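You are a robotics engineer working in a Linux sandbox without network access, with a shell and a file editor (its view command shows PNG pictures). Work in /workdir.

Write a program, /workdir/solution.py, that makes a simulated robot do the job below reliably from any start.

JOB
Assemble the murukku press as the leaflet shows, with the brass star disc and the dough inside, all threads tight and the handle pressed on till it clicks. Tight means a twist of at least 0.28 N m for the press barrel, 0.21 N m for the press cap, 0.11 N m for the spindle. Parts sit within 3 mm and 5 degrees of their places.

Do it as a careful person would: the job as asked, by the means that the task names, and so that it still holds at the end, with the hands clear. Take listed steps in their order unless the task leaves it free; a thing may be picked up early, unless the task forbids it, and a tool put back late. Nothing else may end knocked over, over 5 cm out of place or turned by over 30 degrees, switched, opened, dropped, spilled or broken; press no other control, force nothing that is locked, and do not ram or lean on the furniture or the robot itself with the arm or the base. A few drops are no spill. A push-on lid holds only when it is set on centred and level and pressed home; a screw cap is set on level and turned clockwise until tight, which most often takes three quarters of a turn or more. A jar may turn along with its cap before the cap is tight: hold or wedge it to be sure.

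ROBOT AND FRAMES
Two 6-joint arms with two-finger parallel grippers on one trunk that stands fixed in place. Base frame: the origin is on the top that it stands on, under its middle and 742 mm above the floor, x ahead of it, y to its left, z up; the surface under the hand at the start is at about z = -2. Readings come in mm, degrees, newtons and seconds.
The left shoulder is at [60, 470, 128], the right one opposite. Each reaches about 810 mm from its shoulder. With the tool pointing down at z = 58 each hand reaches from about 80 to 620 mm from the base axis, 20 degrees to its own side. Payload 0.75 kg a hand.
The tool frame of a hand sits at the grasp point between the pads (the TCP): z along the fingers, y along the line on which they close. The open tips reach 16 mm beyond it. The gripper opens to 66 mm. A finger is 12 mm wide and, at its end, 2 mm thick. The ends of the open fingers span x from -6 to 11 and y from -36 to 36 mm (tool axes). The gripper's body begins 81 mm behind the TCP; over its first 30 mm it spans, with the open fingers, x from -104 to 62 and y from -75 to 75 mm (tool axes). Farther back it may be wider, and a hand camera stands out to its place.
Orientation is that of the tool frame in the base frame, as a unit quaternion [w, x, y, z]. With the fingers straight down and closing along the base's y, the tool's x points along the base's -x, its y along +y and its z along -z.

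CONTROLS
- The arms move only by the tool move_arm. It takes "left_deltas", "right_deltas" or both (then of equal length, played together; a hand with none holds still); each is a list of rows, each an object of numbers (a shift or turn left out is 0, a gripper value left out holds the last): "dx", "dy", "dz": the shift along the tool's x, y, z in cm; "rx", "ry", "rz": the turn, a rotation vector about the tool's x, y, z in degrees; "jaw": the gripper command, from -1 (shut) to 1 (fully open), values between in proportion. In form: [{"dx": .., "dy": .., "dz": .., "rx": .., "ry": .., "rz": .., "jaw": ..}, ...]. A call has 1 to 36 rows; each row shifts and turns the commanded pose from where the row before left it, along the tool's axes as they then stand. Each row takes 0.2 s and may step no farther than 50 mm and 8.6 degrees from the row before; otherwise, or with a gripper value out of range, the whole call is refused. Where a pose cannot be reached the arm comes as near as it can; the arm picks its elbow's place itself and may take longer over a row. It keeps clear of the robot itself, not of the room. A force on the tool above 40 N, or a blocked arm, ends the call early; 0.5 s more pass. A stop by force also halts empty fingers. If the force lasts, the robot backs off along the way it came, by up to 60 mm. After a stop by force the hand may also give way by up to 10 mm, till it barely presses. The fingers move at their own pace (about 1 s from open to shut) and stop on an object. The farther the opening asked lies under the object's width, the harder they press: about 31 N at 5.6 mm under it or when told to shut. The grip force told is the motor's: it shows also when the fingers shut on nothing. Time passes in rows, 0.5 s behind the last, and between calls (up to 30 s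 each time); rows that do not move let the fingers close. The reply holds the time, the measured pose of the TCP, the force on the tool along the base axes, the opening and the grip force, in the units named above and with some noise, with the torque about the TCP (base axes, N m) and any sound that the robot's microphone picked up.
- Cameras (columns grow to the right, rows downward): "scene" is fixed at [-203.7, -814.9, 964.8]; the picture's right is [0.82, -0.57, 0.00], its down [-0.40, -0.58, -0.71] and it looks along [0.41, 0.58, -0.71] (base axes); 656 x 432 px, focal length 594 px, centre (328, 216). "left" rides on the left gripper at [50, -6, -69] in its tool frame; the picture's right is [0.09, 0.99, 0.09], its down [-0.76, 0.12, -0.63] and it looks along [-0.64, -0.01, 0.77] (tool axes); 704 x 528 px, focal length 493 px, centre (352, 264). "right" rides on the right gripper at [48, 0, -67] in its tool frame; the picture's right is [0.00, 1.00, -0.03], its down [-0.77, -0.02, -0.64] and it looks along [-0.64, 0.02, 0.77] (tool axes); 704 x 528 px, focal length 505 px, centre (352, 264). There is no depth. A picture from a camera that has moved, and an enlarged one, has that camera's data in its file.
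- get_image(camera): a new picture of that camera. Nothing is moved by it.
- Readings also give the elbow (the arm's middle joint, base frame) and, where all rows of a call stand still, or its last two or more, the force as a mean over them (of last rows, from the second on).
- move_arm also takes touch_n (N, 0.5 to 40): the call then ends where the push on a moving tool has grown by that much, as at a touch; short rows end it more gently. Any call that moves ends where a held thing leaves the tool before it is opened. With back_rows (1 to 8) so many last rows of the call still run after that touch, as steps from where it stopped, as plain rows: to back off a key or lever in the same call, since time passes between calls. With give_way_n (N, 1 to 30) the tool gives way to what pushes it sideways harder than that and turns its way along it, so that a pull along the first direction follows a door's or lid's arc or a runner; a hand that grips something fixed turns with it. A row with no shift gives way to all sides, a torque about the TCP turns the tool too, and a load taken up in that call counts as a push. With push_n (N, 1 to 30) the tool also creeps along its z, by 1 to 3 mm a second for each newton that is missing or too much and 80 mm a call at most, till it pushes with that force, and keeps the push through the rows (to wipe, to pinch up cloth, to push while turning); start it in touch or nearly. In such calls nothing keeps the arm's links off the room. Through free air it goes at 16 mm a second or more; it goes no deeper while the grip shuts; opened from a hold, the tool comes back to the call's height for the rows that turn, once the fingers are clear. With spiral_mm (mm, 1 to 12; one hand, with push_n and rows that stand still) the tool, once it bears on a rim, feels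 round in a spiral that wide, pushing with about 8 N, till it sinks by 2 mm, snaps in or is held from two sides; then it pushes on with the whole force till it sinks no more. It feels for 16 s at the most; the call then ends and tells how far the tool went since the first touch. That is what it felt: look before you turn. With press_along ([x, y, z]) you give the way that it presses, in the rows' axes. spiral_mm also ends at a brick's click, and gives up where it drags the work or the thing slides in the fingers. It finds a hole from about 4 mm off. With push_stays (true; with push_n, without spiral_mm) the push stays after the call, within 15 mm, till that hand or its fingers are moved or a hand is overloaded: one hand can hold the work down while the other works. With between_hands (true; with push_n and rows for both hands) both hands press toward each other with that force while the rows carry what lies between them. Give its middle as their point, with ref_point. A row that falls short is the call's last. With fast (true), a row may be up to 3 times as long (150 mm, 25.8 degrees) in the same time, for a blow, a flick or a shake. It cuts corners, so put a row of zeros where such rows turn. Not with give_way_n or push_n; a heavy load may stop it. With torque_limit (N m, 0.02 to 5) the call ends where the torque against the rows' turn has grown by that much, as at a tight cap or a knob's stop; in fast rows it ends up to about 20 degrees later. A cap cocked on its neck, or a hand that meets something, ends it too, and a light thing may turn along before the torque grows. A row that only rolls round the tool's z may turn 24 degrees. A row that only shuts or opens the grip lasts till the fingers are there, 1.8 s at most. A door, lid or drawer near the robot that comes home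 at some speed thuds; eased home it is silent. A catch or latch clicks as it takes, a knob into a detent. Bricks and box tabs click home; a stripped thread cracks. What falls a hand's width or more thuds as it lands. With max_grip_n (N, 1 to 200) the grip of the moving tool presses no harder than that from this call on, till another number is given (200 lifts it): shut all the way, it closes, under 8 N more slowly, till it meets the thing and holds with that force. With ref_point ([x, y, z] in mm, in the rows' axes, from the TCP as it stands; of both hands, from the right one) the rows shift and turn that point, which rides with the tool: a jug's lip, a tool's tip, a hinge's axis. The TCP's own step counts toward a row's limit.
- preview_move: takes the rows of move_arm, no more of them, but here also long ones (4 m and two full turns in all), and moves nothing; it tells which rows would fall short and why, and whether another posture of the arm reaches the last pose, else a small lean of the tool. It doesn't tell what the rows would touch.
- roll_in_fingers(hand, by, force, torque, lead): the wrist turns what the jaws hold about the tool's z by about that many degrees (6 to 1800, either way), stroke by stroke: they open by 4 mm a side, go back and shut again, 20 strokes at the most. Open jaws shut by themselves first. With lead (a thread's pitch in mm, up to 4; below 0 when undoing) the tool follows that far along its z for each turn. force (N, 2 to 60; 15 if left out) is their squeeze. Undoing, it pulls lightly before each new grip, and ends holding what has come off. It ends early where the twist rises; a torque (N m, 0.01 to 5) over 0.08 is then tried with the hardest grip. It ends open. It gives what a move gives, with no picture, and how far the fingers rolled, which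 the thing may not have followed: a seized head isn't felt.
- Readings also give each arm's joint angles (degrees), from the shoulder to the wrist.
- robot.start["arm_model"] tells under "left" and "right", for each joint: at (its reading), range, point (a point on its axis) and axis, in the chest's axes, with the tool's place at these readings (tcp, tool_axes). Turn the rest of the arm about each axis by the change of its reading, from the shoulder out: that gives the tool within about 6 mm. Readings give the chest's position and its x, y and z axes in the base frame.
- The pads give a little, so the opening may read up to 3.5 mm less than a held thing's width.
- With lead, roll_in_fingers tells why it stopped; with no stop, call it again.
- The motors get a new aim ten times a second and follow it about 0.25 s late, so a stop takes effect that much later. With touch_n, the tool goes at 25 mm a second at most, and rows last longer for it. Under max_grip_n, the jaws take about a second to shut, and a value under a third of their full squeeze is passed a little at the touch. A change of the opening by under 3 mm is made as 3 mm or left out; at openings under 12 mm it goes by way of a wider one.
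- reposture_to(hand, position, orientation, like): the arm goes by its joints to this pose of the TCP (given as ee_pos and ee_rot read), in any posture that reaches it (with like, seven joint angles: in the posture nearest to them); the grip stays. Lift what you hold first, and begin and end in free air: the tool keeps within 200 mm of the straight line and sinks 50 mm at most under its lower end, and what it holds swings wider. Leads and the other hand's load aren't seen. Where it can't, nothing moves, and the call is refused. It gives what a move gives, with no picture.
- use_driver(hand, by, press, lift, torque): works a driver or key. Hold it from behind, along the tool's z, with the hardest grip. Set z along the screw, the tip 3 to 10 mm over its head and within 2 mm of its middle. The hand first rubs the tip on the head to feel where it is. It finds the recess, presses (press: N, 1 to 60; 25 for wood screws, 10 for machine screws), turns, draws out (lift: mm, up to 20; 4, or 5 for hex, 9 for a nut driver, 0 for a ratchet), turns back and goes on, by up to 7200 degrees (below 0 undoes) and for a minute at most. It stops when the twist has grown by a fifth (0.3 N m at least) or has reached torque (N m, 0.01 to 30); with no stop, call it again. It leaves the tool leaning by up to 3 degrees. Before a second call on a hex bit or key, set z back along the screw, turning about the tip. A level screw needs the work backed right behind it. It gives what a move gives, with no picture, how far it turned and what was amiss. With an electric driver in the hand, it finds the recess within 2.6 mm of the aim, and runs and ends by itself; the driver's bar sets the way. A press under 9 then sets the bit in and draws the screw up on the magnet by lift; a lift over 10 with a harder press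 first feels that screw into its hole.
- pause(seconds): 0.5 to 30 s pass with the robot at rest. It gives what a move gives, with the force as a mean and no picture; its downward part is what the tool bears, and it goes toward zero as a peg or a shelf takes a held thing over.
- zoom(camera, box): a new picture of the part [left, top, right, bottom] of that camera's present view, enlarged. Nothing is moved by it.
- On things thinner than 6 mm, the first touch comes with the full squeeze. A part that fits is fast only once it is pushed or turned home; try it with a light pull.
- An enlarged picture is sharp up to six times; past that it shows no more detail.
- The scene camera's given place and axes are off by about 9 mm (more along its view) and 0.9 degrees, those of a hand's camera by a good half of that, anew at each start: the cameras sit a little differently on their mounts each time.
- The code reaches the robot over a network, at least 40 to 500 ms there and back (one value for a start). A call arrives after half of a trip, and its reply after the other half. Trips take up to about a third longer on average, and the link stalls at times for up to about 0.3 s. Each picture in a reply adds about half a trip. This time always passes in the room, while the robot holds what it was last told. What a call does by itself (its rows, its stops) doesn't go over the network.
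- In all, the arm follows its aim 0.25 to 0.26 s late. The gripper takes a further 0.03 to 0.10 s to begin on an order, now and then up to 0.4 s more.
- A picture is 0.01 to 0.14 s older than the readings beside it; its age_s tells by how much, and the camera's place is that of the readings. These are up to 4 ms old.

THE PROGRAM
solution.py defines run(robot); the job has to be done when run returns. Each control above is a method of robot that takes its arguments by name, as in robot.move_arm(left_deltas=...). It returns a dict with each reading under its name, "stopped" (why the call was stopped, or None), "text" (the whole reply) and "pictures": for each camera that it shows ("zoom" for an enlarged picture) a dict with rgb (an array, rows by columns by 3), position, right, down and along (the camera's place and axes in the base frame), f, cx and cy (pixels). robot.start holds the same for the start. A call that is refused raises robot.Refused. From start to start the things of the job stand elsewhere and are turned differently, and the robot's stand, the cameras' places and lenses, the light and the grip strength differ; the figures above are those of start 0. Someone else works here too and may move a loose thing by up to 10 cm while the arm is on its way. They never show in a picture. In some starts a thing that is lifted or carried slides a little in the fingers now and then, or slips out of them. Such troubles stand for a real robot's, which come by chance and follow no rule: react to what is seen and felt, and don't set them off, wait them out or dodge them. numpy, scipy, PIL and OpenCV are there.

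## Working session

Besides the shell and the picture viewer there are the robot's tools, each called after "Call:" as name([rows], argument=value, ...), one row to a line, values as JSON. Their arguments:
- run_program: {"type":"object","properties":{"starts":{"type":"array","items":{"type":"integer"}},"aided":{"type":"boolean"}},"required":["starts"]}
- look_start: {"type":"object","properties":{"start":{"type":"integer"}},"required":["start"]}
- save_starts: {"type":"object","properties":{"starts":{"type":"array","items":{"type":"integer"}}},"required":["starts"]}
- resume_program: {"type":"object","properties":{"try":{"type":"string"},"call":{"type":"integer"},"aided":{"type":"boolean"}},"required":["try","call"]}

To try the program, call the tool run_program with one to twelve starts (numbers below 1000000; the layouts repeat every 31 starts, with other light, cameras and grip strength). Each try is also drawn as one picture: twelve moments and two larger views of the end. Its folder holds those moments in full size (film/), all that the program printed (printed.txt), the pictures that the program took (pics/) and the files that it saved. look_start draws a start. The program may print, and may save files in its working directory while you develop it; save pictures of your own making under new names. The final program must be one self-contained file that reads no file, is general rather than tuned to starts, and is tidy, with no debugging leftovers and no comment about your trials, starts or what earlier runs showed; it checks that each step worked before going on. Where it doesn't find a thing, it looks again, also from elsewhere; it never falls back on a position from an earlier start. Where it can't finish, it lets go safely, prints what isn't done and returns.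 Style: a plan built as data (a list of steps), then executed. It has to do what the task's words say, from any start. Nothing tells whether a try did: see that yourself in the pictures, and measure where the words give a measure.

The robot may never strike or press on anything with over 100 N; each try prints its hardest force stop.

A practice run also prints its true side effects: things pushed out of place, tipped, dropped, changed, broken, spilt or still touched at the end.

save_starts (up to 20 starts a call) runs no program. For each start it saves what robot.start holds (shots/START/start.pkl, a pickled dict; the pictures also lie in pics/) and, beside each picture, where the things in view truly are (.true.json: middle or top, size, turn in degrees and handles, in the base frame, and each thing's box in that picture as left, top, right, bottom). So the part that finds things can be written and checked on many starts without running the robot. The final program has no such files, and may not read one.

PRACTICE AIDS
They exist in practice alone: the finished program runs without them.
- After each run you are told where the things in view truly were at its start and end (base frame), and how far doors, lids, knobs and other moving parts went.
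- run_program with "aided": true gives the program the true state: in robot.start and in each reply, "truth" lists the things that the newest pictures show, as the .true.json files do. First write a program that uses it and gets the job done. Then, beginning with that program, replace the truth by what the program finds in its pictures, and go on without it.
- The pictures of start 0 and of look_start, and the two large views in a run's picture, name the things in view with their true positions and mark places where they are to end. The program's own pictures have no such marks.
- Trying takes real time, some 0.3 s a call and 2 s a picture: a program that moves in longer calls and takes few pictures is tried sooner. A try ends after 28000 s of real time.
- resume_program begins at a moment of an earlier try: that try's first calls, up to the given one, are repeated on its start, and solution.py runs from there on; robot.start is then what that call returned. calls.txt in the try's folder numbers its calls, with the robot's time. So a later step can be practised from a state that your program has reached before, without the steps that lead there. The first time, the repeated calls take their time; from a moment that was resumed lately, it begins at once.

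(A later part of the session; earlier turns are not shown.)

```bash
cd /workdir && ls && wc -l src/*.py dev/lib2.py tools/*.py && cat src/a_head.py src/b_shapes.py
```

```text
dev
pics
runs
shots
solution.py
src
start0
tmp
tools
  106 src/a_head.py
  220 src/b_shapes.py
  230 src/c_vision.py
  239 src/d_arm.py
  186 src/e_world.py
   40 src/f_rig.py
   42 src/kin0.py
   90 src/vis0.py
  108 dev/lib2.py
   22 tools/ba0.py
   90 tools/ba1.py
    9 tools/build.py
   16 tools/common.py
   88 tools/devtail.py
   34 tools/errm.py
   69 tools/fing.py
   13 tools/geo.py
   32 tools/layouts.py
    7 tools/lib.py
   17 tools/montage.py
   31 tools/offline.py
   16 tools/plot.py
   43 tools/shapefit.py
   14 tools/stiff.py
    7 tools/truths.py
 1769 total
"""Assemble the murukku press.

The hand cameras find the parts by fitting edge models to their pictures. The
same fits calibrate the arms, whose readings are off by millimetres and degrees.
Lengths are in mm, angles in degrees, poses are 4 x 4 matrices in the base frame.
"""
from dataclasses import dataclass, field
from functools import cached_property
from itertools import product

import cv2
import numpy as np
from scipy.spatial.transform import Rotation


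class Failure(Exception):
    """A step did not work."""


# ------------------------------------------------------------------ geometry

RAD = np.pi / 180
UP = np.array([0.0, 0.0, 1.0])


def pose(at=(0, 0, 0), turn=(0, 0, 0)):
    T = np.eye(4)
    T[:3, :3] = cv2.Rodrigues(np.asarray(turn, float) * RAD)[0]
    T[:3, 3] = at
    return T


def pose_from_axes(at, axes):
    u, _, v = np.linalg.svd(np.array(axes, float).T)
    T = pose(at)
    T[:3, :3] = u @ v
    return T


def inverse(T):
    return np.linalg.inv(T)


def apply(T, points):
    return np.asarray(points, float) @ T[:3, :3].T + T[:3, 3]


def nudged(T, step):
    """T shifted by step[:3] and turned about its own origin by step[3:]."""
    out = pose(turn=step[3:]) @ T
    out[:3, 3] = T[:3, 3] + step[:3]
    return out


def difference(A, B):
    """The step that nudges B onto A."""
    turn = Rotation.from_matrix(A[:3, :3] @ B[:3, :3].T).as_rotvec(degrees=True)
    return np.r_[A[:3, 3] - B[:3, 3], turn]


def raised(T, height):
    return pose((0, 0, height)) @ T


def spun(degrees):
    return pose(turn=(0, 0, degrees))


def pointing_down(at, heading):
    """Tool pose with the fingers down and the camera looking along heading."""
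    return pose(at, (0, 0, heading)) @ pose(turn=(0, 180, 0))


def bearing(vector):
    return np.arctan2(vector[1], vector[0]) / RAD


def toward(heading):
    return np.array([np.cos(heading * RAD), np.sin(heading * RAD), 0.0])


def wrapped(angle, period=360):
    return (angle + period / 2) % period - period / 2


def tilt_of(T):
    return np.arccos(np.clip(T[2, 2], -1, 1)) / RAD


def unit(v):
    return v / (np.linalg.norm(v, axis=-1, keepdims=True) + 1e-12)


def flat_distance(a, b):
    return float(np.hypot(a[0] - b[0], a[1] - b[1]))


def hinge_steps(axes, points, origin):
    """Columns: how one degree about each hinge nudges a frame at origin."""
    return np.r_[np.cross(axes, origin - points).T * RAD, np.transpose(axes)]


def slide_steps(axes):
    return np.r_[np.transpose(axes), np.zeros((3, len(axes)))]


# -------------------------------------------------------------------- shapes
# A solid gives the edges that it shows to an eye, as (points, tangents), and
# tells which points it hides from that eye.

SKIN = 0.05


def segment(a, b, count):
    along = (np.arange(count)[:, None] + 0.8) / (count + 0.6)
    return a + along * (b - a), np.tile(unit(b - a), (count, 1))


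def rounded(points, one, other, fillet, eye):
    """Where a rounded edge between faces with these normals shows, and if it is a silhouette."""
    facing_one = ((eye - points) * one).sum(1, keepdims=True)
    facing_other = ((eye - points) * other).sum(1, keepdims=True)
    silhouette = facing_one * facing_other < 0
    normal = np.where(silhouette, abs(facing_other) * one + abs(facing_one) * other, one + other)
    return points + fillet * (unit(normal) - one - other), silhouette[:, 0]


class Tube:
    """Upright tube. shows: o/O outer rim below/above, i/I inner rim, s sides."""

    def __init__(self, inner, outer, bottom, top, shows, fillet=0.0, at=(0, 0, 0)):
        self.inner, self.outer, self.bottom, self.top = inner, outer, bottom, top
        self.shows, self.fillet, self.at = shows, fillet, np.array(at, float)

    def edges(self, eye):
        rims = {"o": (self.outer, self.bottom), "O": (self.outer, self.top),
                "i": (self.inner, self.bottom), "I": (self.inner, self.top)}
        for key, (radius, z) in rims.items():
            if key in self.shows:
                count = 64 if radius > 16 else 28
                angle = (np.arange(count) + 0.5) * 2 * np.pi / count
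                out = np.c_[np.cos(angle), np.sin(angle), np.zeros(count)]
                points, tangents = self.at + radius * out + z * UP, np.cross(UP, out)
                if self.fillet and key in "oO":
                    points, silhouette = rounded(points, out, UP if key == "O" else -UP, self.fillet, eye)
                    sharp = silhouette | (self.fillet < 1)
                    points, tangents = points[sharp], tangents[sharp]
                yield points, tangents
        if "s" in self.shows:
            half = np.arccos(min(1, self.outer / (flat_distance(eye, self.at) + 1e-9))) / RAD
            count = 12 if self.top - self.bottom > 24 else 5
            for side in (half, -half):
                foot = self.at + self.outer * toward(bearing(eye - self.at) + side)
                yield segment(foot + self.bottom * UP, foot + self.top * UP, count)

    def hides(self, points, eye):
        start, ray = points - self.at, eye - points
        rise = np.where(abs(ray[:, 2]) < 1e-9, 1e-9, ray[:, 2])
        skin = SKIN + 0.3 * self.fillet
        a = (self.bottom + skin - start[:, 2]) / rise
        b = (self.top - skin - start[:, 2]) / rise
        enter, leave = np.minimum(a, b).clip(0), np.maximum(a, b).clip(None, 1)
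        start, ray = start[:, :2], ray[:, :2]
        nearest = np.clip(-(start * ray).sum(1) / ((ray ** 2).sum(1) + 1e-9), enter, leave)
        radius = [np.linalg.norm(start + t[:, None] * ray, axis=1) for t in (nearest, enter, leave)]
        return ((enter < leave) & (radius[0] < self.outer - skin)
                & (np.maximum(radius[1], radius[2]) > self.inner + SKIN))


class Prism:
    """Upright regular prism with a corner at the given bearing."""

    def __init__(self, sides, radius, bottom, top, corner):
        angles = corner + np.arange(sides) * 360 / sides
        self.corners = np.array([radius * toward(a) for a in angles])
        self.bottom, self.top = bottom * UP, top * UP
        self.normals = np.array([toward(a + 180 / sides) for a in angles] + [UP, -UP])
        self.levels = np.r_[[radius * np.cos(np.pi / sides)] * sides, top, -bottom]

    def edges(self, eye):
        for a, b in zip(self.corners, np.roll(self.corners, 1, 0)):
            yield segment(a + self.top, b + self.top, 5)
            yield segment(a + self.bottom, b + self.bottom, 5)
            yield segment(a + self.bottom, a + self.top, 3)

    def hides(self, points, eye):
        rate = (eye - points) @ self.normals.T
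        t = (self.levels - SKIN - points @ self.normals.T) / np.where(abs(rate) < 1e-9, 1e-9, rate)
        return np.where(rate < 0, t, 0).max(1).clip(0) < np.where(rate >= 0, t, 1).min(1).clip(None, 1)


class Rod:
    """Round bar between two points."""

    def __init__(self, a, b, radius):
        self.a, self.b, self.radius = np.array(a, float), np.array(b, float), radius

    def edges(self, eye):
        side = self.radius * unit(np.cross(self.b - self.a, eye - self.a))
        yield segment(self.a + side, self.b + side, 6)
        yield segment(self.a - side, self.b - side, 6)

    def hides(self, points, eye):
        ray = unit(eye - points)[:, None]
        centres = np.linspace(self.a, self.b, 10)[None] - points[:, None]
        ahead = (centres * ray).sum(2, keepdims=True).clip(0)
        return np.linalg.norm(centres - ahead * ray, axis=2).min(1) < self.radius - 0.2


class Block:
    """Box with rounded edges."""

    def __init__(self, centre, half, fillet):
        self.centre, self.half, self.fillet = np.array(centre, float), np.array(half, float), fillet
        self.normals = np.r_[np.eye(3), -np.eye(3)]
        self.levels = np.tile(self.half, 2) - 0.3 * fillet + self.normals @ self.centre

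    def edges(self, eye):
        for axis, first, second in product(range(3), (1, -1), (1, -1)):
            along, one, other = np.roll(np.eye(3), -axis, 0) * [[1], [first], [second]]
            middle, reach = self.centre + (one + other) * self.half, along * (self.half - self.fillet)
            points, tangents = segment(middle - reach, middle + reach, int(reach.sum() / 2) + 2)
            points, silhouette = rounded(points, one, other, self.fillet, eye)
            yield points[silhouette], tangents[silhouette]

    hides = Prism.hides


class Star:
    """Outline of a six-pointed opening."""

    def __init__(self, centre, outer, inner, point):
        self.corners = np.array([centre + (inner if k % 2 else outer) * toward(point + 30 * k)
                                 for k in range(12)])

    def edges(self, eye):
        following = np.roll(self.corners, 1, 0)
        yield (self.corners + following) / 2, unit(following - self.corners)

    def hides(self, points, eye):
        return np.zeros(len(points), bool)


@dataclass(eq=False)
class Part:
    """A thing at scale 1, with its origin under its middle."""
    name: str
    round_solids: list
    other_solids: list
    period: float       # it looks the same after this turn; 0 if it is round
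    radius: float
    height: float
    rest: float         # height above the table at which it is laid out
    colour: str
    patch: tuple        # radius and height of a circle on it that has this colour

    def outline(self, eye, only_round=False):
        solids = self.round_solids + ([] if only_round else self.other_solids)
        edges = [edge for solid in solids for edge in solid.edges(eye)]
        points, tangents = (np.concatenate(column) for column in zip(*edges))
        seen = ~self.hides(points, eye)
        seen &= abs((unit(eye - points) * tangents).sum(1)) < 0.985
        return points[seen], tangents[seen]

    def hides(self, points, eye):
        return np.any([s.hides(points, eye) for s in self.round_solids + self.other_solids], axis=0)


LEGS = (90, 210, 330)
FOOT_CIRCLE, FOOT_RADIUS = 72.1, 10.7

TRIPOD = Part(
    "tripod", [Tube(28.85, 36.05, 61.0, 76.5, "oOI"), Tube(20.95, 28.85, 61.0, 65.25, "iI")],
    [solid for leg in LEGS for solid in (
        Tube(0, FOOT_RADIUS, 0, 7.1, "O", 0.6, FOOT_CIRCLE * toward(leg)),
        Rod(39.7 * toward(leg) + 62.2 * UP, 54.8 * toward(leg) + 55.6 * UP, 4.75),
        Rod(60.3 * toward(leg) + 47 * UP, 70.9 * toward(leg) + 12 * UP, 4.75))],
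    120, 36.0, 76.5, 0.0, "brass", (32.5, 76.5))
DISC = Part(
    "star disc", [Tube(0, 27.5, 0, 2.8, "O")],
    [Star(11.5 * toward(a) + 2.8 * UP, 6.8, 3.25, 0) for a in (0, 120, 240)],
    120, 27.5, 2.8, 12.2, "brass", (23.0, 2.8))
BARREL = Part(
    "barrel", [Tube(24.8, 27.95, 0, 85.2, "oOI"), Tube(24.8, 27.5, 10, 75, "s")], [],
    0, 28.0, 85.2, 4.0, "brass", (26.3, 85.2))
DOUGH = Part(
    "dough", [Tube(0, 21.5, 0, 50, "os", 4.6), Tube(0, 18.5, 50, 58.0, "O")], [],
    0, 21.5, 58.0, 4.0, "dough", (12.0, 57.5))
PISTON = Part(
    "piston", [Tube(0, 24.2, 0, 7.1, "oO"), Tube(0, 8.9, 7.1, 21.9, "oOs")], [],
    0, 24.2, 24.0, 4.0, "brass", (17.0, 7.1))
CAP = Part(
    "cap", [Tube(0, 31.7, 0, 11.5, "oO", 0.7), Tube(5.25, 13.0, 11.5, 27.1, "I")],
    [Prism(6, 16.1, 11.5, 27.1, 30)],
    60, 32.0, 27.1, 4.0, "brass", (24.0, 11.5))
SPINDLE = Part(
    "spindle", [Tube(0, 4.85, 35, 69.2, "s"), Tube(0, 11.8, 69.2, 85.2, "oOs"),
                Tube(0, 3.45, 85.2, 95, "s")], [],
    0, 12.0, 98.0, 4.0, "steel", (8.0, 85.2))
HANDLE = Part(
    "handle", [Tube(0, 10.7, 0, 16.9, "O")],
    [Block((32.9 * end, 0, 9.0), (22.6, 7.5, 9.0), 4.8) for end in (1, -1)],
    180, 56.0, 18.0, 4.0, "brass", (6.0, 17.5))
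PARTS = (TRIPOD, DISC, BARREL, DOUGH, PISTON, CAP, SPINDLE, HANDLE)

FINGERTIP = np.array([3.2, 0.0, 16.0])      # middle of the fingers' ends, tool frame
FULL_OPENING = 66.0


def finger_section(opening, side, back):
    """Corners of a finger's cross-section so far behind its end, in the tool frame."""
    far, near = -5.0 - 0.361 * back, 5.05 + 0.196 * back
    inner, outer = -0.09 + 0.101 * back, 1.51 + 0.453 * back
    return FINGERTIP + [[x, side * (opening / 2 + y), -back]
                        for x, y in ((far, inner), (near, inner), (near, outer), (far, outer))]


def finger_outline(opening):
    edges = []
    for side in (1, -1):
        end, root = finger_section(opening, side, 0), finger_section(opening, side, 36)
        edges += [segment(end[0], end[1], 10), segment(end[1], end[2], 2),
                  segment(end[0], root[0], 14), segment(end[2], root[2], 14)]
    return tuple(np.concatenate(column) for column in zip(*edges))
```

```bash
cd /workdir && cat src/c_vision.py
```

```text
# -------------------------------------------------------------------- vision

OPPONENT = np.array([[1 / 3, 1 / 3, 1 / 3], [0.8, 0, -0.8], [-0.4, 0.8, -0.4]], np.float32)
COLOURS = {                      # ranges of hue (degrees) and saturation
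    "brass": ((15, 62), (0.42, 1.0)),
    "dough": ((12, 70), (0.15, 0.66)),
    "steel": ((0, 360), (0.0, 0.28)),
}


def sample(image, uv, border=cv2.BORDER_CONSTANT, method=cv2.INTER_LINEAR):
    uv = uv.astype(np.float32)
    return cv2.remap(image, uv[..., 0], uv[..., 1], method, borderMode=border)


class Picture:
    """A camera picture with the best present estimate of the camera's pose."""

    def __init__(self, data):
        self.rgb = np.ascontiguousarray(data["rgb"], np.uint8)
        self.f = float(data["f"])
        self.centre = np.array([data["cx"], data["cy"]], float) - 0.5
        self.camera = pose_from_axes(data["position"], [data["right"], data["down"], data["along"]])
        self.blocked = np.zeros(self.rgb.shape[:2], np.uint8)
        self._edge_maps = {}

    @cached_property
    def channels(self):
        return cv2.GaussianBlur(self.rgb.astype(np.float32), (0, 0), 0.8) @ OPPONENT.T

    @cached_property
    def hsv(self):
        return cv2.cvtColor(cv2.blur(self.rgb, (3, 3)).astype(np.float32) / 255, cv2.COLOR_RGB2HSV)

    @cached_property
    def noise(self):
        step = self.channels[::3, 2::3][:, :200] - self.channels[::3, :-2:3][:, :200]
        return max(0.4, float(np.median(np.linalg.norm(step, axis=2))) / 2)

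    def shed(self):
        """Free the memory of what was derived from the pixels."""
        self._edge_maps = {}
        for name in ("channels", "hsv"):
            vars(self).pop(name, None)

    @property
    def eye(self):
        return self.camera[:3, 3]

    def project(self, points):
        local = (points - self.eye) @ self.camera[:3, :3]
        return self.centre + self.f * local[..., :2] / np.maximum(local[..., 2:], 1)

    def project_edges(self, points, tangents):
        uv = self.project(points)
        along = unit(self.project(points + 0.1 * tangents) - uv)
        return uv, np.c_[along[:, 1], -along[:, 0]]

    def pixels_per_mm(self, point):
        return self.f / max(20.0, (point - self.eye) @ self.camera[:3, 2])

    def edge_gradient(self, points, normals):
        """Pixels that each edge moves along its normal per mm that its point moves."""
        local = (points - self.eye) @ self.camera[:3, :3]
        rate = np.c_[normals, -(normals * local[:, :2]).sum(1) / local[:, 2]]
        return self.f / local[:, 2:] * rate @ self.camera[:3, :3].T

    def shows(self, uv):
        rows, columns = self.blocked.shape
        ok = np.all((uv > 4) & (uv < (columns - 5, rows - 5)), axis=-1)
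        ok[ok] = self.blocked[uv[ok][:, 1].astype(int), uv[ok][:, 0].astype(int)] == 0
        return ok

    def block(self, points):
        """Ignore the pixels behind the convex hull of these points."""
        hull = cv2.convexHull(self.project(points).clip(-20000, 20000).astype(np.int32))
        cv2.fillConvexPoly(self.blocked, hull, 1)
        cv2.polylines(self.blocked, [hull], True, 1, int(self.f / 50))

    def agreement(self, uv, normals, blur):
        """How well edges with these normals fit the picture at uv, from -1 to 1."""
        if blur not in self._edge_maps:
            gx = cv2.Sobel(self.channels, cv2.CV_32F, 1, 0) / 8
            gy = cv2.Sobel(self.channels, cv2.CV_32F, 0, 1) / 8
            weight = (self.blocked == 0) / ((gx * gx + gy * gy).sum(2) + (5 * self.noise) ** 2)
            doubled = np.dstack([(gx * gx - gy * gy).sum(2) * weight, 2 * (gx * gy).sum(2) * weight])
            self._edge_maps[blur] = cv2.GaussianBlur(doubled.astype(np.float32), (0, 0), blur)
        x, y = normals.T
        found = sample(self._edge_maps[blur], uv)
        return found[..., 0] * (x * x - y * y) + found[..., 1] * 2 * x * y

    def nearest_edges(self, uv, normals, reach):
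        """Offset along each normal to the likeliest edge, and whether there is one."""
        steps = np.arange(-reach - 1, reach + 1.01, 0.5)
        across = uv[:, None] + steps[None, :, None] * normals[:, None]
        along = np.c_[-normals[:, 1], normals[:, 0]][:, None]
        strips = [sample(self.channels, across + shift * along, cv2.BORDER_REPLICATE, cv2.INTER_CUBIC)
                  for shift in (-1.5, 0, 1.5)]
        profile = sum(strips) / 3
        slope = np.linalg.norm(profile[:, 2:] - profile[:, :-2], axis=2)
        sideways = np.linalg.norm(strips[2] - strips[0], axis=2)[:, 2:-2] / 3
        before, here, after = slope[:, :-2], slope[:, 1:-1], slope[:, 2:]
        peak = (here >= before) & (here > after) & (here > 2.5 * self.noise) & (here > 1.8 * sideways)
        merit = peak * np.sqrt(here) * np.exp(-0.5 * (steps[2:-2] / (0.7 * reach)) ** 2)
        best = np.arange(len(uv)), merit.argmax(1)
        bend = np.minimum(before[best] - 2 * here[best] + after[best], -1e-6)
        found = merit[best] > 0
        offset = steps[2:-2][best[1]] + 0.25 * (before[best] - after[best]) / bend
        return np.where(found, offset, 0.0), found

    def has_colour(self, uv, colour):
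        hue, saturation, value = np.moveaxis(sample(self.hsv, uv, method=cv2.INTER_NEAREST), -1, 0)
        hues, saturations = COLOURS[colour]
        return ((hue >= hues[0]) & (hue <= hues[1]) & (value > 0.1)
                & (saturation >= saturations[0]) & (saturation <= saturations[1]))


@dataclass(eq=False)
class Sighting:
    """An outline fitted to a picture."""
    picture: Picture
    pose: np.ndarray
    points: np.ndarray      # on the model, at scale 1
    uv: np.ndarray
    normals: np.ndarray
    weights: np.ndarray
    quality: float          # share of the edges in view that were found
    in_view: float          # share of the outline that is in view


def fit_outline(picture, outline, guess, scale, spread, reaches, hidden=None):
    """Fit a pose to the picture's edges; spread is how far it may be from guess."""
    T = guess
    prior = 1 / np.square(spread)
    for reach in reaches:
        points, tangents = outline(apply(inverse(T), picture.eye) / scale)
        placed = apply(T, scale * points)
        uv, normals = picture.project_edges(placed, tangents @ T[:3, :3].T)
        seen = picture.shows(uv)
        if hidden:
            seen &= ~hidden(placed)
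        if seen.sum() < 16:
            return None
        points, uv, normals = points[seen], uv[seen], normals[seen]
        offset, found = picture.nearest_edges(uv, normals, reach)
        uv = uv + offset[:, None] * normals
        slack = max(0.5, reach / 4)
        for _ in range(3):
            placed = apply(T, scale * points)
            miss = ((uv - picture.project(placed)) * normals).sum(1)
            weights = found / (1 + (miss / slack) ** 2) / (2 * slack) ** 2
            rate = picture.edge_gradient(placed, normals)
            jacobian = np.c_[rate, np.cross(placed - T[:3, 3], rate) * RAD]
            T = nudged(T, np.linalg.solve(jacobian.T @ (jacobian * weights[:, None]) + np.diag(prior),
                                          jacobian.T @ (weights * miss) + prior * difference(guess, T)))
    quality = float(np.mean(found & (abs(miss) < 2 * slack)))
    return Sighting(picture, T, points, uv, normals, weights, quality, float(seen.mean()))


def fit_part(picture, part, guess, scale, spread, hidden=None):
    """Fit a part that lies within a few mm of guess, at any turn about its axis."""
    density = picture.pixels_per_mm(apply(guess, scale * part.height * UP))
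    fine = max(2.0, 0.7 * density)
    reaches = [max(fine, mm * density) for mm in (4, 3, 2, 1.2, 0, 0)]
    if part.period:
        rough = fit_outline(picture, lambda eye: part.outline(eye, True), guess, scale, spread,
                            reaches[:4], hidden)
        if rough is None:
            return None

        def merit(T):
            points, tangents = part.outline(apply(inverse(T), picture.eye) / scale)
            uv, normals = picture.project_edges(apply(T, scale * points), tangents @ T[:3, :3].T)
            return picture.agreement(uv[None], normals, 1.5).mean()

        guess = max((rough.pose @ spun(a) for a in np.arange(-part.period / 2, part.period / 2, 3)), key=merit)
        reaches = reaches[1:]
    return fit_outline(picture, part.outline, guess, scale, spread, reaches, hidden)


def likely_places(picture, part, guess, scale, radius, count, hidden=None):
    """Level shifts of guess, within radius, at which the picture resembles the part."""
    tile = min(radius, 30.0)
    tiles = np.arange(-np.ceil((radius - tile) / 60), np.ceil((radius - tile) / 60) + 1) * 60
    patch = scale * np.array([part.patch[0] * toward(a) + part.patch[1] * UP for a in range(0, 360, 30)])
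    places = []
    for x, y in product(tiles, tiles):
        T = pose((x, y, 0)) @ guess
        top = apply(T, scale * part.height * UP)
        density = picture.pixels_per_mm(top)
        margin = (tile + (part.radius if count == 1 else 0)) * density
        uv = picture.project(top)
        if np.any(uv < -margin) or np.any(uv > np.array(picture.blocked.shape[::-1]) + margin):
            continue
        blur = 1.5 if density < 2.5 else 3.0
        steps = np.arange(-tile, tile + 0.01, max(0.6, 1.4 * blur / density))
        shifts = np.stack(np.meshgrid(steps, steps, [0.0]), -1).reshape(-1, 1, 3)
        uv = picture.project(apply(T, patch) + shifts)
        in_view = picture.shows(uv)
        coloured = (picture.has_colour(uv, part.colour) & in_view).sum(1)
        shifts = shifts[coloured >= np.maximum(3, 0.7 * in_view.sum(1))]
        if not len(shifts):
            continue
        points, tangents = part.outline(apply(inverse(T), picture.eye) / scale, True)
        points, tangents = apply(T, scale * points), tangents @ T[:3, :3].T
        normals = picture.project_edges(points, tangents)[1]
        merit = picture.agreement(picture.project(points + shifts), normals, blur)
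        merit = (merit * ~hidden(points) if hidden else merit).mean(1)
        places.append((merit.max(), pose(shifts[merit.argmax(), 0]) @ T))
    chosen = []
    for _, T in sorted(places, key=lambda place: -place[0]):
        if len(chosen) < count and all(flat_distance(T[:3, 3], other[:3, 3]) > 8 for other in chosen):
            chosen.append(T)
    return chosen


def fit_camera_mount(picture, told_mount, opening):
    """The camera's pose in the tool frame, from where it sees the fingers."""
    picture.camera = told_mount
    points, tangents = finger_outline(opening)
    normals = picture.project_edges(points, tangents)[1]
    sideways = np.arange(-14, 14.1, 1.0)
    shifts = np.stack(np.meshgrid(sideways, sideways, np.arange(-24, 24.1, 2.0)), -1).reshape(-1, 1, 3)
    shifts = shifts @ told_mount[:3, :3].T
    merit = picture.agreement(picture.project(points + shifts), normals, 3.0).sum(1)
    fit = fit_outline(picture, lambda eye: (points, tangents), pose(shifts[merit.argmax(), 0]), 1.0,
                      (10, 10, 10, 0.5, 0.5, 0.5), (12, 6, 3, 2, 2))
    return inverse(fit.pose) @ told_mount if fit else told_mount
```

```bash
cd /workdir && cat src/d_arm.py
```

```text
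# ---------------------------------------------------------------------- arms

JOINTS = [0, 1, 3, 4, 5, 6]                                     # the readings that are real joints
FRICTION_LAG = np.array([0.10, 0.9, 0.45, 0.15, 0.25, 0.15])    # how far each joint trails its aim
JERK = np.array([0.03, 0.08, 0.06, 0.25, 0.3, 0.15])            # how far each joint may miss a small step
# Expected size of an arm's errors: joint offsets, base shift and tilt, camera shift and turn.
ERROR_SPREAD = np.array([1.5, 0.5, 0.6, 3, 3, 3, 5, 5, 2, 0.25, 0.25, 0.3, 0.2, 0.3, 0.2, 0.2, 0.2])


class Arm:
    """One arm: its calibrated kinematics, and moves that make up for its soft joints."""

    def __init__(self, robot, side):
        self.robot, self.side = robot, side
        model = robot.start["arm_model"][side]
        chest = np.array(robot.start["chest position"], float)
        self.home = np.array(model["at"], float)[JOINTS]
        self.limits = np.array(model["range"], float)[JOINTS]
        self.hinges = np.array(model["point"], float)[JOINTS] + chest
        self.axes = unit(np.array(model["axis"], float)[JOINTS])
        self.home_pose = pose_from_axes(model["tcp"] + chest, model["tool_axes"])
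        self.shoulder = self.hinges[1]
        self.errors = np.zeros(len(ERROR_SPREAD))
        self.aim = self.home.copy()     # the joint angles last commanded
        self.commanded = self.home_pose
        self.sag = np.zeros(6)          # how far each joint rests beside its aim
        self.lag = FRICTION_LAG.copy()
        self.stuck = np.zeros(6, bool)
        self.drive = np.zeros(6)        # the way that each joint was last driven
        self.take_readings(robot.start)
        picture = Picture(robot.start["pictures"][side])
        self.mount = fit_camera_mount(picture, inverse(self.tool) @ picture.camera, self.opening)

    # kinematics

    def chain(self, q):
        """Tool pose, hinge axes and hinge points at the joint angles q."""
        T, axes, hinges = np.eye(4), [], []
        for axis, hinge, angle in zip(self.axes, self.hinges, q - self.home):
            axes.append(T[:3, :3] @ axis)
            hinges.append(apply(T, hinge))
            turn = pose(turn=axis * angle)
            turn[:3, 3] = hinge - turn[:3, :3] @ hinge
            T = T @ turn
        return T @ self.home_pose, np.array(axes), np.array(hinges)

    def true_chain(self, q):
        """The same for readings q, corrected by the calibration."""
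        foot = self.hinges[0]
        base = pose(foot + self.errors[6:9], (*self.errors[9:11], 0)) @ pose(-foot)
        T, axes, hinges = self.chain(q + self.errors[:6])
        return base @ T, axes @ base[:3, :3].T, apply(base, hinges)

    @property
    def tool(self):
        return self.true_chain(self.q)[0]

    @property
    def camera_mount(self):
        return pose(FINGERTIP + self.errors[11:14], self.errors[14:17]) @ pose(-FINGERTIP) @ self.mount

    def camera_at(self, q):
        """The camera's pose, and how it is nudged by each of the arm's errors."""
        tool, axes, hinges = self.true_chain(q)
        camera = tool @ self.camera_mount
        eye, tool_axes = camera[:3, 3], tool[:3, :3].T
        return camera, np.hstack([
            hinge_steps(axes, hinges, eye), slide_steps(np.eye(3)), hinge_steps(np.eye(3)[:2], hinges[0], eye),
            slide_steps(tool_axes), hinge_steps(tool_axes, apply(tool, FINGERTIP), eye)])

    def joints_for(self, target, q=None):
        """Readings at which the tool truly is at target; None if it is out of reach."""
        if q is None:
            out = self.outward(target[:3, 3])
            roll = wrapped(out - bearing(-target[:3, 0]))
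            q = np.array([out * self.axes[0][2], 15, 80, 0, 85, roll * np.sign(self.axes[5] @ self.home_pose[:3, 2])])
        for _ in range(25):
            T, axes, hinges = self.true_chain(q)
            miss = difference(target, T)
            if abs(miss).max() < 1e-3:
                inside = np.all(q > self.limits[:, 0] + (2, 2, 12, 2, 2, 2)) and np.all(q < self.limits[:, 1] - 1.5)
                return q if inside else None
            step = np.linalg.lstsq(hinge_steps(axes, hinges, T[:3, 3]), miss, rcond=None)[0]
            q = q + step * min(1, 20 / abs(step).max())
        return None

    def reaches(self, *targets):
        return all(self.joints_for(target) is not None for target in targets)

    def outward(self, point):
        """The heading at which the wrist is unrolled above this point."""
        return bearing(point - self.shoulder)

    # readings

    def take_readings(self, reply):
        self.reply = reply
        w, x, y, z = self.reading("ee_rot")
        told = pose(self.reading("ee_pos"), Rotation.from_quat([x, y, z, w]).as_rotvec(degrees=True))
        q = self.reading("joint angles")[JOINTS]
        T, axes, hinges = self.chain(q)
        trust = np.array([0.5, 0.5, 0.5, 0.8, 0.8, 0.8])
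        rows = np.r_[hinge_steps(axes, hinges, T[:3, 3]) * trust[:, None], np.eye(6)]
        self.q = q + np.linalg.lstsq(rows, np.r_[difference(told, T) * trust, np.zeros(6)], rcond=None)[0]
        self.opening = float(self.reading("opening"))
        return reply

    def reading(self, name):
        return np.array(self.reply[f"{self.side}_{name}"], float)

    # moves

    def send(self, rows, **options):
        self.take_readings(self.robot.move_arm(**{f"{self.side}_deltas": rows}, **options))
        if self.reply["stopped"]:
            self.aim, self.commanded = self.q.copy(), self.chain(self.q)[0]
        return self.reply

    def command(self, aims, **options):
        """Send the joints these aims, one after the other."""
        rows = []
        for aim in aims:
            goal = self.chain(aim)[0]
            step = difference(inverse(self.commanded) @ goal, np.eye(4))
            count = int(max(np.linalg.norm(step[:3]) / 48, np.linalg.norm(step[3:]) / 8.4)) + 1
            for left in range(count, 0, -1):
                rows.append(self.row(difference(inverse(self.commanded) @ goal, np.eye(4)) / left))
        self.aim = aims[-1]
        for first in range(0, len(rows), 36):
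            if self.send(rows[first:first + 36], **options)["stopped"]:
                break
        return self.reply

    def row(self, step):
        """A row for this step in the tool's axes, rounded as the robot rounds it."""
        values = np.round(np.r_[step[:3] / 10, step[3:]], 2)
        self.commanded = self.commanded @ pose(values[:3] * 10, values[3:])
        return dict(zip(("dx", "dy", "dz", "rx", "ry", "rz"), map(float, values)))

    def follow(self, path):
        """Drive the joints along path, each aim leading its joint by the friction lag."""
        aims, last = [], self.q
        for q in path:
            self.drive = np.clip(self.drive + (q - last) / 0.1, -1, 1)
            aims.append(q - self.sag + self.drive * self.lag)
            last = q
        if self.command(aims)["stopped"]:
            raise Failure(f"the {self.side} arm was stopped")
        self.learn(0.8 * np.clip(path[-1] - self.q, -3, 3))

    def learn(self, short):
        """From now on lead the joints by so much more, as long as they keep their direction."""
        lag = np.clip(self.lag + 0.5 * short * self.drive, 0.6 * FRICTION_LAG, 1.6 * FRICTION_LAG)
        self.sag -= short - (lag - self.lag) * self.drive
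        self.lag = lag

    def line_to(self, target, pace=30.0, turn_pace=7.0):
        """Joint path of a straight move, at pace mm a row; None if it leaves the reach."""
        start = self.tool
        goal = self.joints_for(target)
        if goal is None:
            return None
        roll = (goal[5] - self.q[5]) * np.sign(self.axes[5] @ self.home_pose[:3, 2])
        step = difference(target @ spun(-roll), start)
        count = int(max(np.linalg.norm(step[:3]) / pace,
                        np.linalg.norm(step[3:] + roll * start[:3, 2]) / turn_pace)) + 1
        shares = np.cumsum(np.r_[0.4, np.ones(count - 1), 0.4, 0.2])
        path = [self.q]
        for share in shares / shares[-1]:
            path.append(self.joints_for(nudged(start, share * step) @ spun(share * roll), path[-1]))
            if path[-1] is None:
                return None
        return path[1:]

    def move(self, target, pace=30.0, turn_pace=7.0):
        path = self.line_to(target, pace, turn_pace)
        if path is None:
            raise Failure(f"the {self.side} hand cannot reach {np.round(target[:3, 3])}")
        self.follow(path)

    def settle(self, target, point=FINGERTIP, within=(0.5, 1.0, 0.8), tries=25):
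        """Bring a point of the tool to its place, within (sideways mm, height mm, degrees)."""
        target = target @ pose(point)
        care = 1 / np.array([within[0], within[0], within[1], within[2], within[2], 2.0])
        for attempt in range(tries):
            T, axes, hinges = self.true_chain(self.q)
            T = T @ pose(point)
            miss = difference(target, T) * care
            if max(np.hypot(*miss[:2]), abs(miss[2]), np.hypot(*miss[3:5])) < max(1, attempt / 10):
                return True
            step = self.fewest_joints_step(hinge_steps(axes, hinges, T[:3, 3]) * care[:, None], miss)
            self.jog(step)
        return False

    def jog(self, step):
        """Move some joints a little; one that turns back first takes up its lag."""
        before, way = self.q, np.sign(step)
        drive = np.where(way, way, self.drive.clip(-0.7, 0.7))
        stride = np.where(self.stuck, way * np.maximum(abs(step) / 2, 0.2 * FRICTION_LAG), 0.8 * step)
        change = (drive - self.drive) * self.lag + stride
        self.drive = drive
        if self.command([self.aim + change / 2, self.aim + change])["stopped"]:
            raise Failure(f"the {self.side} arm was stopped")
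        self.stuck = (self.q - before) * way < np.minimum(0.06, abs(step) / 2)
        self.learn(0.7 * (self.aim - self.q + self.sag - drive * self.lag) * abs(way) * ~self.stuck)

    @staticmethod
    def fewest_joints_step(rates, miss):
        """A joint step that cancels miss; joints move in jerks, so it spares those it can."""
        jerk = np.square(rates * JERK).sum(0)
        best = np.inf, None
        for used in product((False, True), repeat=6):
            used = np.array(used)
            step = np.zeros(6)
            step[used] = np.linalg.lstsq(rates[:, used], miss, rcond=None)[0]
            left = np.square(rates @ step - miss).sum()
            if left < max(0.6, 0.2 * miss @ miss):
                best = min(best, (left + jerk[used].sum(), step), key=lambda option: option[0])
        return best[1]

    def set_opening(self, opening, **options):
        jaw = float(np.clip(2 * opening / FULL_OPENING - 1, -1, 1))
        return self.send([{"jaw": jaw}, {"jaw": jaw}], **options)

    def look(self):
        """A new picture from the hand's camera, with the fingers masked out."""
        picture = Picture(self.robot.get_image(camera=self.side)["pictures"][self.side])
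        return self.adopt(picture)

    def adopt(self, picture):
        picture.arm, picture.q, picture.slack = self, self.q.copy(), np.zeros(6)
        picture.camera = self.camera_at(self.q)[0]
        fingers = picture.camera @ inverse(self.mount)
        for side in (1, -1):
            picture.block(apply(fingers, np.r_[finger_section(self.opening, side, 0),
                                               finger_section(self.opening, side, 60)]))
        return picture
```

```bash
cd /workdir && cat src/e_world.py src/f_rig.py
```

```text
# --------------------------------------------------------------------- world

PICTURE_SLACK = np.array([0.3, 0.3, 0.3, 0.06, 0.06, 0.06])     # what the arm's model leaves unexplained
SIGHTING_SLACK = np.array([0.2, 0.3, 0.3, 0.003])               # model errors: height, tilts, size
LAID_OUT, MOVED = (0.5, 0.1), (4.0, 4.0)                        # slack of a part's height and lean
MOVED_COST = 50.0
GOOD_FIT = 0.76


@dataclass(eq=False)
class Placement:
    """A part during a time in which it stays put."""
    part: Part
    pose: np.ndarray
    rest: float             # expected height above the table
    slack: tuple            # how far its height and its lean may be from that
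    sightings: list = field(default_factory=list)

    @property
    def at(self):
        return self.pose[:3, 3]


class World:
    """Estimates the parts' poses, their scale, the table's height and the arms' errors together."""

    def __init__(self, arms):
        self.arms = arms
        self.table, self.scale = -4.0, 1.0
        self.placements = []
        self.current = {}
        self.cost = 0.0

    def forget(self, part):
        """The part is about to be moved."""
        self.current.pop(part, None)

    def hider(self, picture, part):
        """A test for the points that the other parts hide in the picture."""
        def hidden(points):
            covered = np.zeros(len(points), bool)
            for other in self.current.values():
                if other.part is not part:
                    into = np.diag([1 / self.scale] * 3 + [1]) @ inverse(other.pose)
                    covered |= other.part.hides(apply(into, points), apply(into, picture.eye))
            return covered
        return hidden

    def spot(self, picture, part, guess, radius):
        """The part's sighting within radius of guess, or None."""
        hidden, best = self.hider(picture, part), None
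        for place in likely_places(picture, part, guess, self.scale, radius, 1 if radius <= 30 else 3, hidden):
            for farther in (0, -0.04, 0.04, -0.08, 0.08):
                start = pose(farther * (place[:3, 3] + part.height * UP - picture.eye)) @ place
                fit = fit_part(picture, part, start, self.scale, (10, 10, 10, 2, 2, 10), hidden)
                if fit and fit.in_view > 0.55 and (best is None or fit.quality > best.quality):
                    best = fit
                if not fit or not 0.45 < fit.quality < 0.86 or fit.in_view < 0.45:
                    break
        return best if best and best.quality > GOOD_FIT else None

    def observe(self, picture, wanted=()):
        """Find the known parts near their places and the wanted ones anywhere; returns those seen."""
        sightings = {}
        for part in PARTS:
            known = self.current.get(part)
            if known and any(sighting.picture is picture for sighting in known.sightings):
                continue
            sighting = known and self.spot(picture, part, known.pose, 30)
            if not sighting and part in wanted:
                sighting = self.spot(picture, part, pose((300, 0, self.table + part.rest)), 510)
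            if sighting:
                sightings[part] = sighting
        picture.shed()
        self.record(sightings)
        return sightings

    def record(self, sightings):
        """Take in one picture's sightings; one that contradicts the rest marks a moved part."""
        for part, sighting in sightings.items():
            if part not in self.current:
                untouched = all(placement.part is not part for placement in self.placements)
                self.expect(part, sighting.pose, part.rest, LAID_OUT if untouched else MOVED)
            self.current[part].sightings.append(sighting)
        allowed, suspects = self.cost + MOVED_COST + 10 * len(sightings), list(sightings)
        while suspects and self.adjust() > allowed:
            part = min(suspects, key=self.cost_without_newest)
            suspects.remove(part)
            old = self.current[part]
            self.expect(part, sightings[part].pose, old.rest, MOVED).sightings.append(old.sightings.pop())
            if not suspects:
                self.adjust()

    def expect(self, part, T, rest, slack):
        """Begin a new placement of the part."""
        self.current[part] = Placement(part, T, rest, slack)
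        self.placements.append(self.current[part])
        return self.current[part]

    def cost_without_newest(self, part):
        sightings = self.current[part].sightings
        newest = sightings.pop()
        cost = self.adjust()
        sightings.append(newest)
        return cost

    def adjust(self):
        """Bundle adjustment over all sightings; returns the remaining cost."""
        pictures = list(dict.fromkeys(s.picture for p in self.placements for s in p.sightings))
        slots, size = {}, 2
        for owner in [*self.arms, *self.placements, *pictures]:
            width = len(ERROR_SPREAD) if isinstance(owner, Arm) else 6
            slots[owner] = np.arange(size, size + width)
            size += width
        for _ in range(8):
            normal, pull, cost = np.zeros((size, size)), np.zeros(size), 0.0
            for columns, jacobian, miss in self.conditions(slots, pictures):
                normal[np.ix_(columns, columns)] += jacobian.T @ jacobian
                pull[columns] += jacobian.T @ miss
                cost += miss @ miss
            step = np.linalg.solve(normal + 1e-4 * np.eye(size), pull)
            self.table += step[0]
            self.scale += step[1]
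            for arm in self.arms:
                arm.errors = arm.errors + step[slots[arm]]
            for placement in self.placements:
                placement.pose = nudged(placement.pose, step[slots[placement]])
            for picture in pictures:
                picture.slack = picture.slack + step[slots[picture]]
            self.cost = cost - step @ pull
            if step @ pull < 0.5:
                break
        for picture in pictures:
            picture.camera = nudged(picture.arm.camera_at(picture.q)[0], picture.slack)
        return self.cost

    def conditions(self, slots, pictures):
        """Weighted linear conditions (columns, jacobian, miss) on a step of all unknowns."""
        def prior(columns, miss, spread):
            return columns, np.diag(1 / np.asarray(spread, float)), np.asarray(miss) / spread

        yield prior([0, 1], [-4 - self.table, 1 - self.scale], (6, 0.06))
        for arm in self.arms:
            yield prior(slots[arm], -arm.errors, ERROR_SPREAD)
        camera_steps = {}
        for picture in pictures:
            camera, camera_steps[picture] = picture.arm.camera_at(picture.q)
            picture.camera = nudged(camera, picture.slack)
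            yield prior(slots[picture], -picture.slack, PICTURE_SLACK)
        for placement in self.placements:
            own = slots[placement]
            height, lean = placement.slack
            lean = max(lean, 1.0) if placement.part is SPINDLE else lean
            yield prior(own[3:], np.cross(placement.pose[:3, 2], UP) / RAD, (lean, lean, 30))
            gap = self.table + placement.rest - placement.at[2]
            yield [0, own[2]], np.array([[-1.0, 1.0]]) / height, np.array([gap]) / height
            for sighting in placement.sightings:
                picture = sighting.picture
                by_part, by_camera, by_scale, miss = self.edge_conditions(placement, sighting)
                yield (np.r_[own, slots[picture], slots[picture.arm], 1],
                       np.c_[by_part, by_camera, by_camera @ camera_steps[picture], by_scale], miss)

    def edge_conditions(self, placement, sighting):
        """A sighting's edges boiled down to seven conditions, allowing for model errors."""
        picture, root = sighting.picture, np.sqrt(sighting.weights)[:, None]
        points = self.facing_like(placement, sighting)
        miss = ((sighting.uv - picture.project(points)) * sighting.normals).sum(1) * root[:, 0]
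        rate = picture.edge_gradient(points, sighting.normals) * root

        def about(origin):
            return np.c_[rate, np.cross(points - origin, rate) * RAD, ((points - origin) * rate).sum(1)]

        by_part, by_camera, central = about(placement.at), -about(picture.eye), about(points.mean(0))
        basis = np.linalg.qr(central)[0].T
        errors = basis @ central[:, [2, 3, 4, 6]] * SIGHTING_SLACK
        whiten = np.linalg.solve(np.linalg.cholesky(np.eye(7) + errors @ errors.T), basis)
        return whiten @ by_part[:, :6], whiten @ by_camera[:, :6], whiten @ by_part[:, 6] / self.scale, whiten @ miss

    def facing_like(self, placement, sighting):
        """The sighting's points on the placed part, turned by its symmetry to face as they did."""
        turn = bearing(placement.pose[:3, :3].T @ sighting.pose[:3, 0])
        if placement.part.period:
            turn -= wrapped(turn, placement.part.period)
        return apply(placement.pose @ spun(turn), self.scale * sighting.points)


# ------------------------------------------------------------------- the rig

# Views for the left hand, mirrored for the right: TCP, heading, lean ahead, lean aside.
SURVEY = [((270, 270, 230), 0, -15, 0), ((300, 400, 200), -90, 0, 0), ((310, 170, 200), 80, 0, 0),
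          ((190, 300, 170), -10, 12, 20), ((340, 240, 190), -130, 0, -15), ((230, 90, 200), -40, -10, -15),
          ((300, 130, 170), -95, 8, 15)]
PARKED = ((240, 340, 210), -40)


class Rig:
    """The two arms and what they know."""

    def __init__(self, robot):
        self.left, self.right = self.arms = [Arm(robot, "left"), Arm(robot, "right")]
        self.world = World(self.arms)
        self.overview = [arm.adopt(Picture(robot.start["pictures"][arm.side])) for arm in self.arms]

    def mirrored(self, arm, at, heading, ahead=0, aside=0):
        side = 1 if arm is self.left else -1
        return pointing_down(np.multiply(at, (1, side, 1)), side * heading) @ pose(turn=(side * aside, -ahead, 0))

    def park(self, arm):
        arm.move(self.mirrored(arm, *PARKED))

    def missing(self):
        return [part for part in PARTS if part not in self.world.current]

    def survey(self):
        """Find all parts, and calibrate the arms on them."""
        for arm in self.arms:
            for view in SURVEY:
                arm.move(self.mirrored(arm, *view))
                self.overview.append(arm.look())
                self.world.observe(self.overview[-1], self.missing())
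            self.park(arm)
        for picture in self.overview:
            picture.camera = nudged(picture.arm.camera_at(picture.q)[0], picture.slack)
            self.world.observe(picture, self.missing())
```

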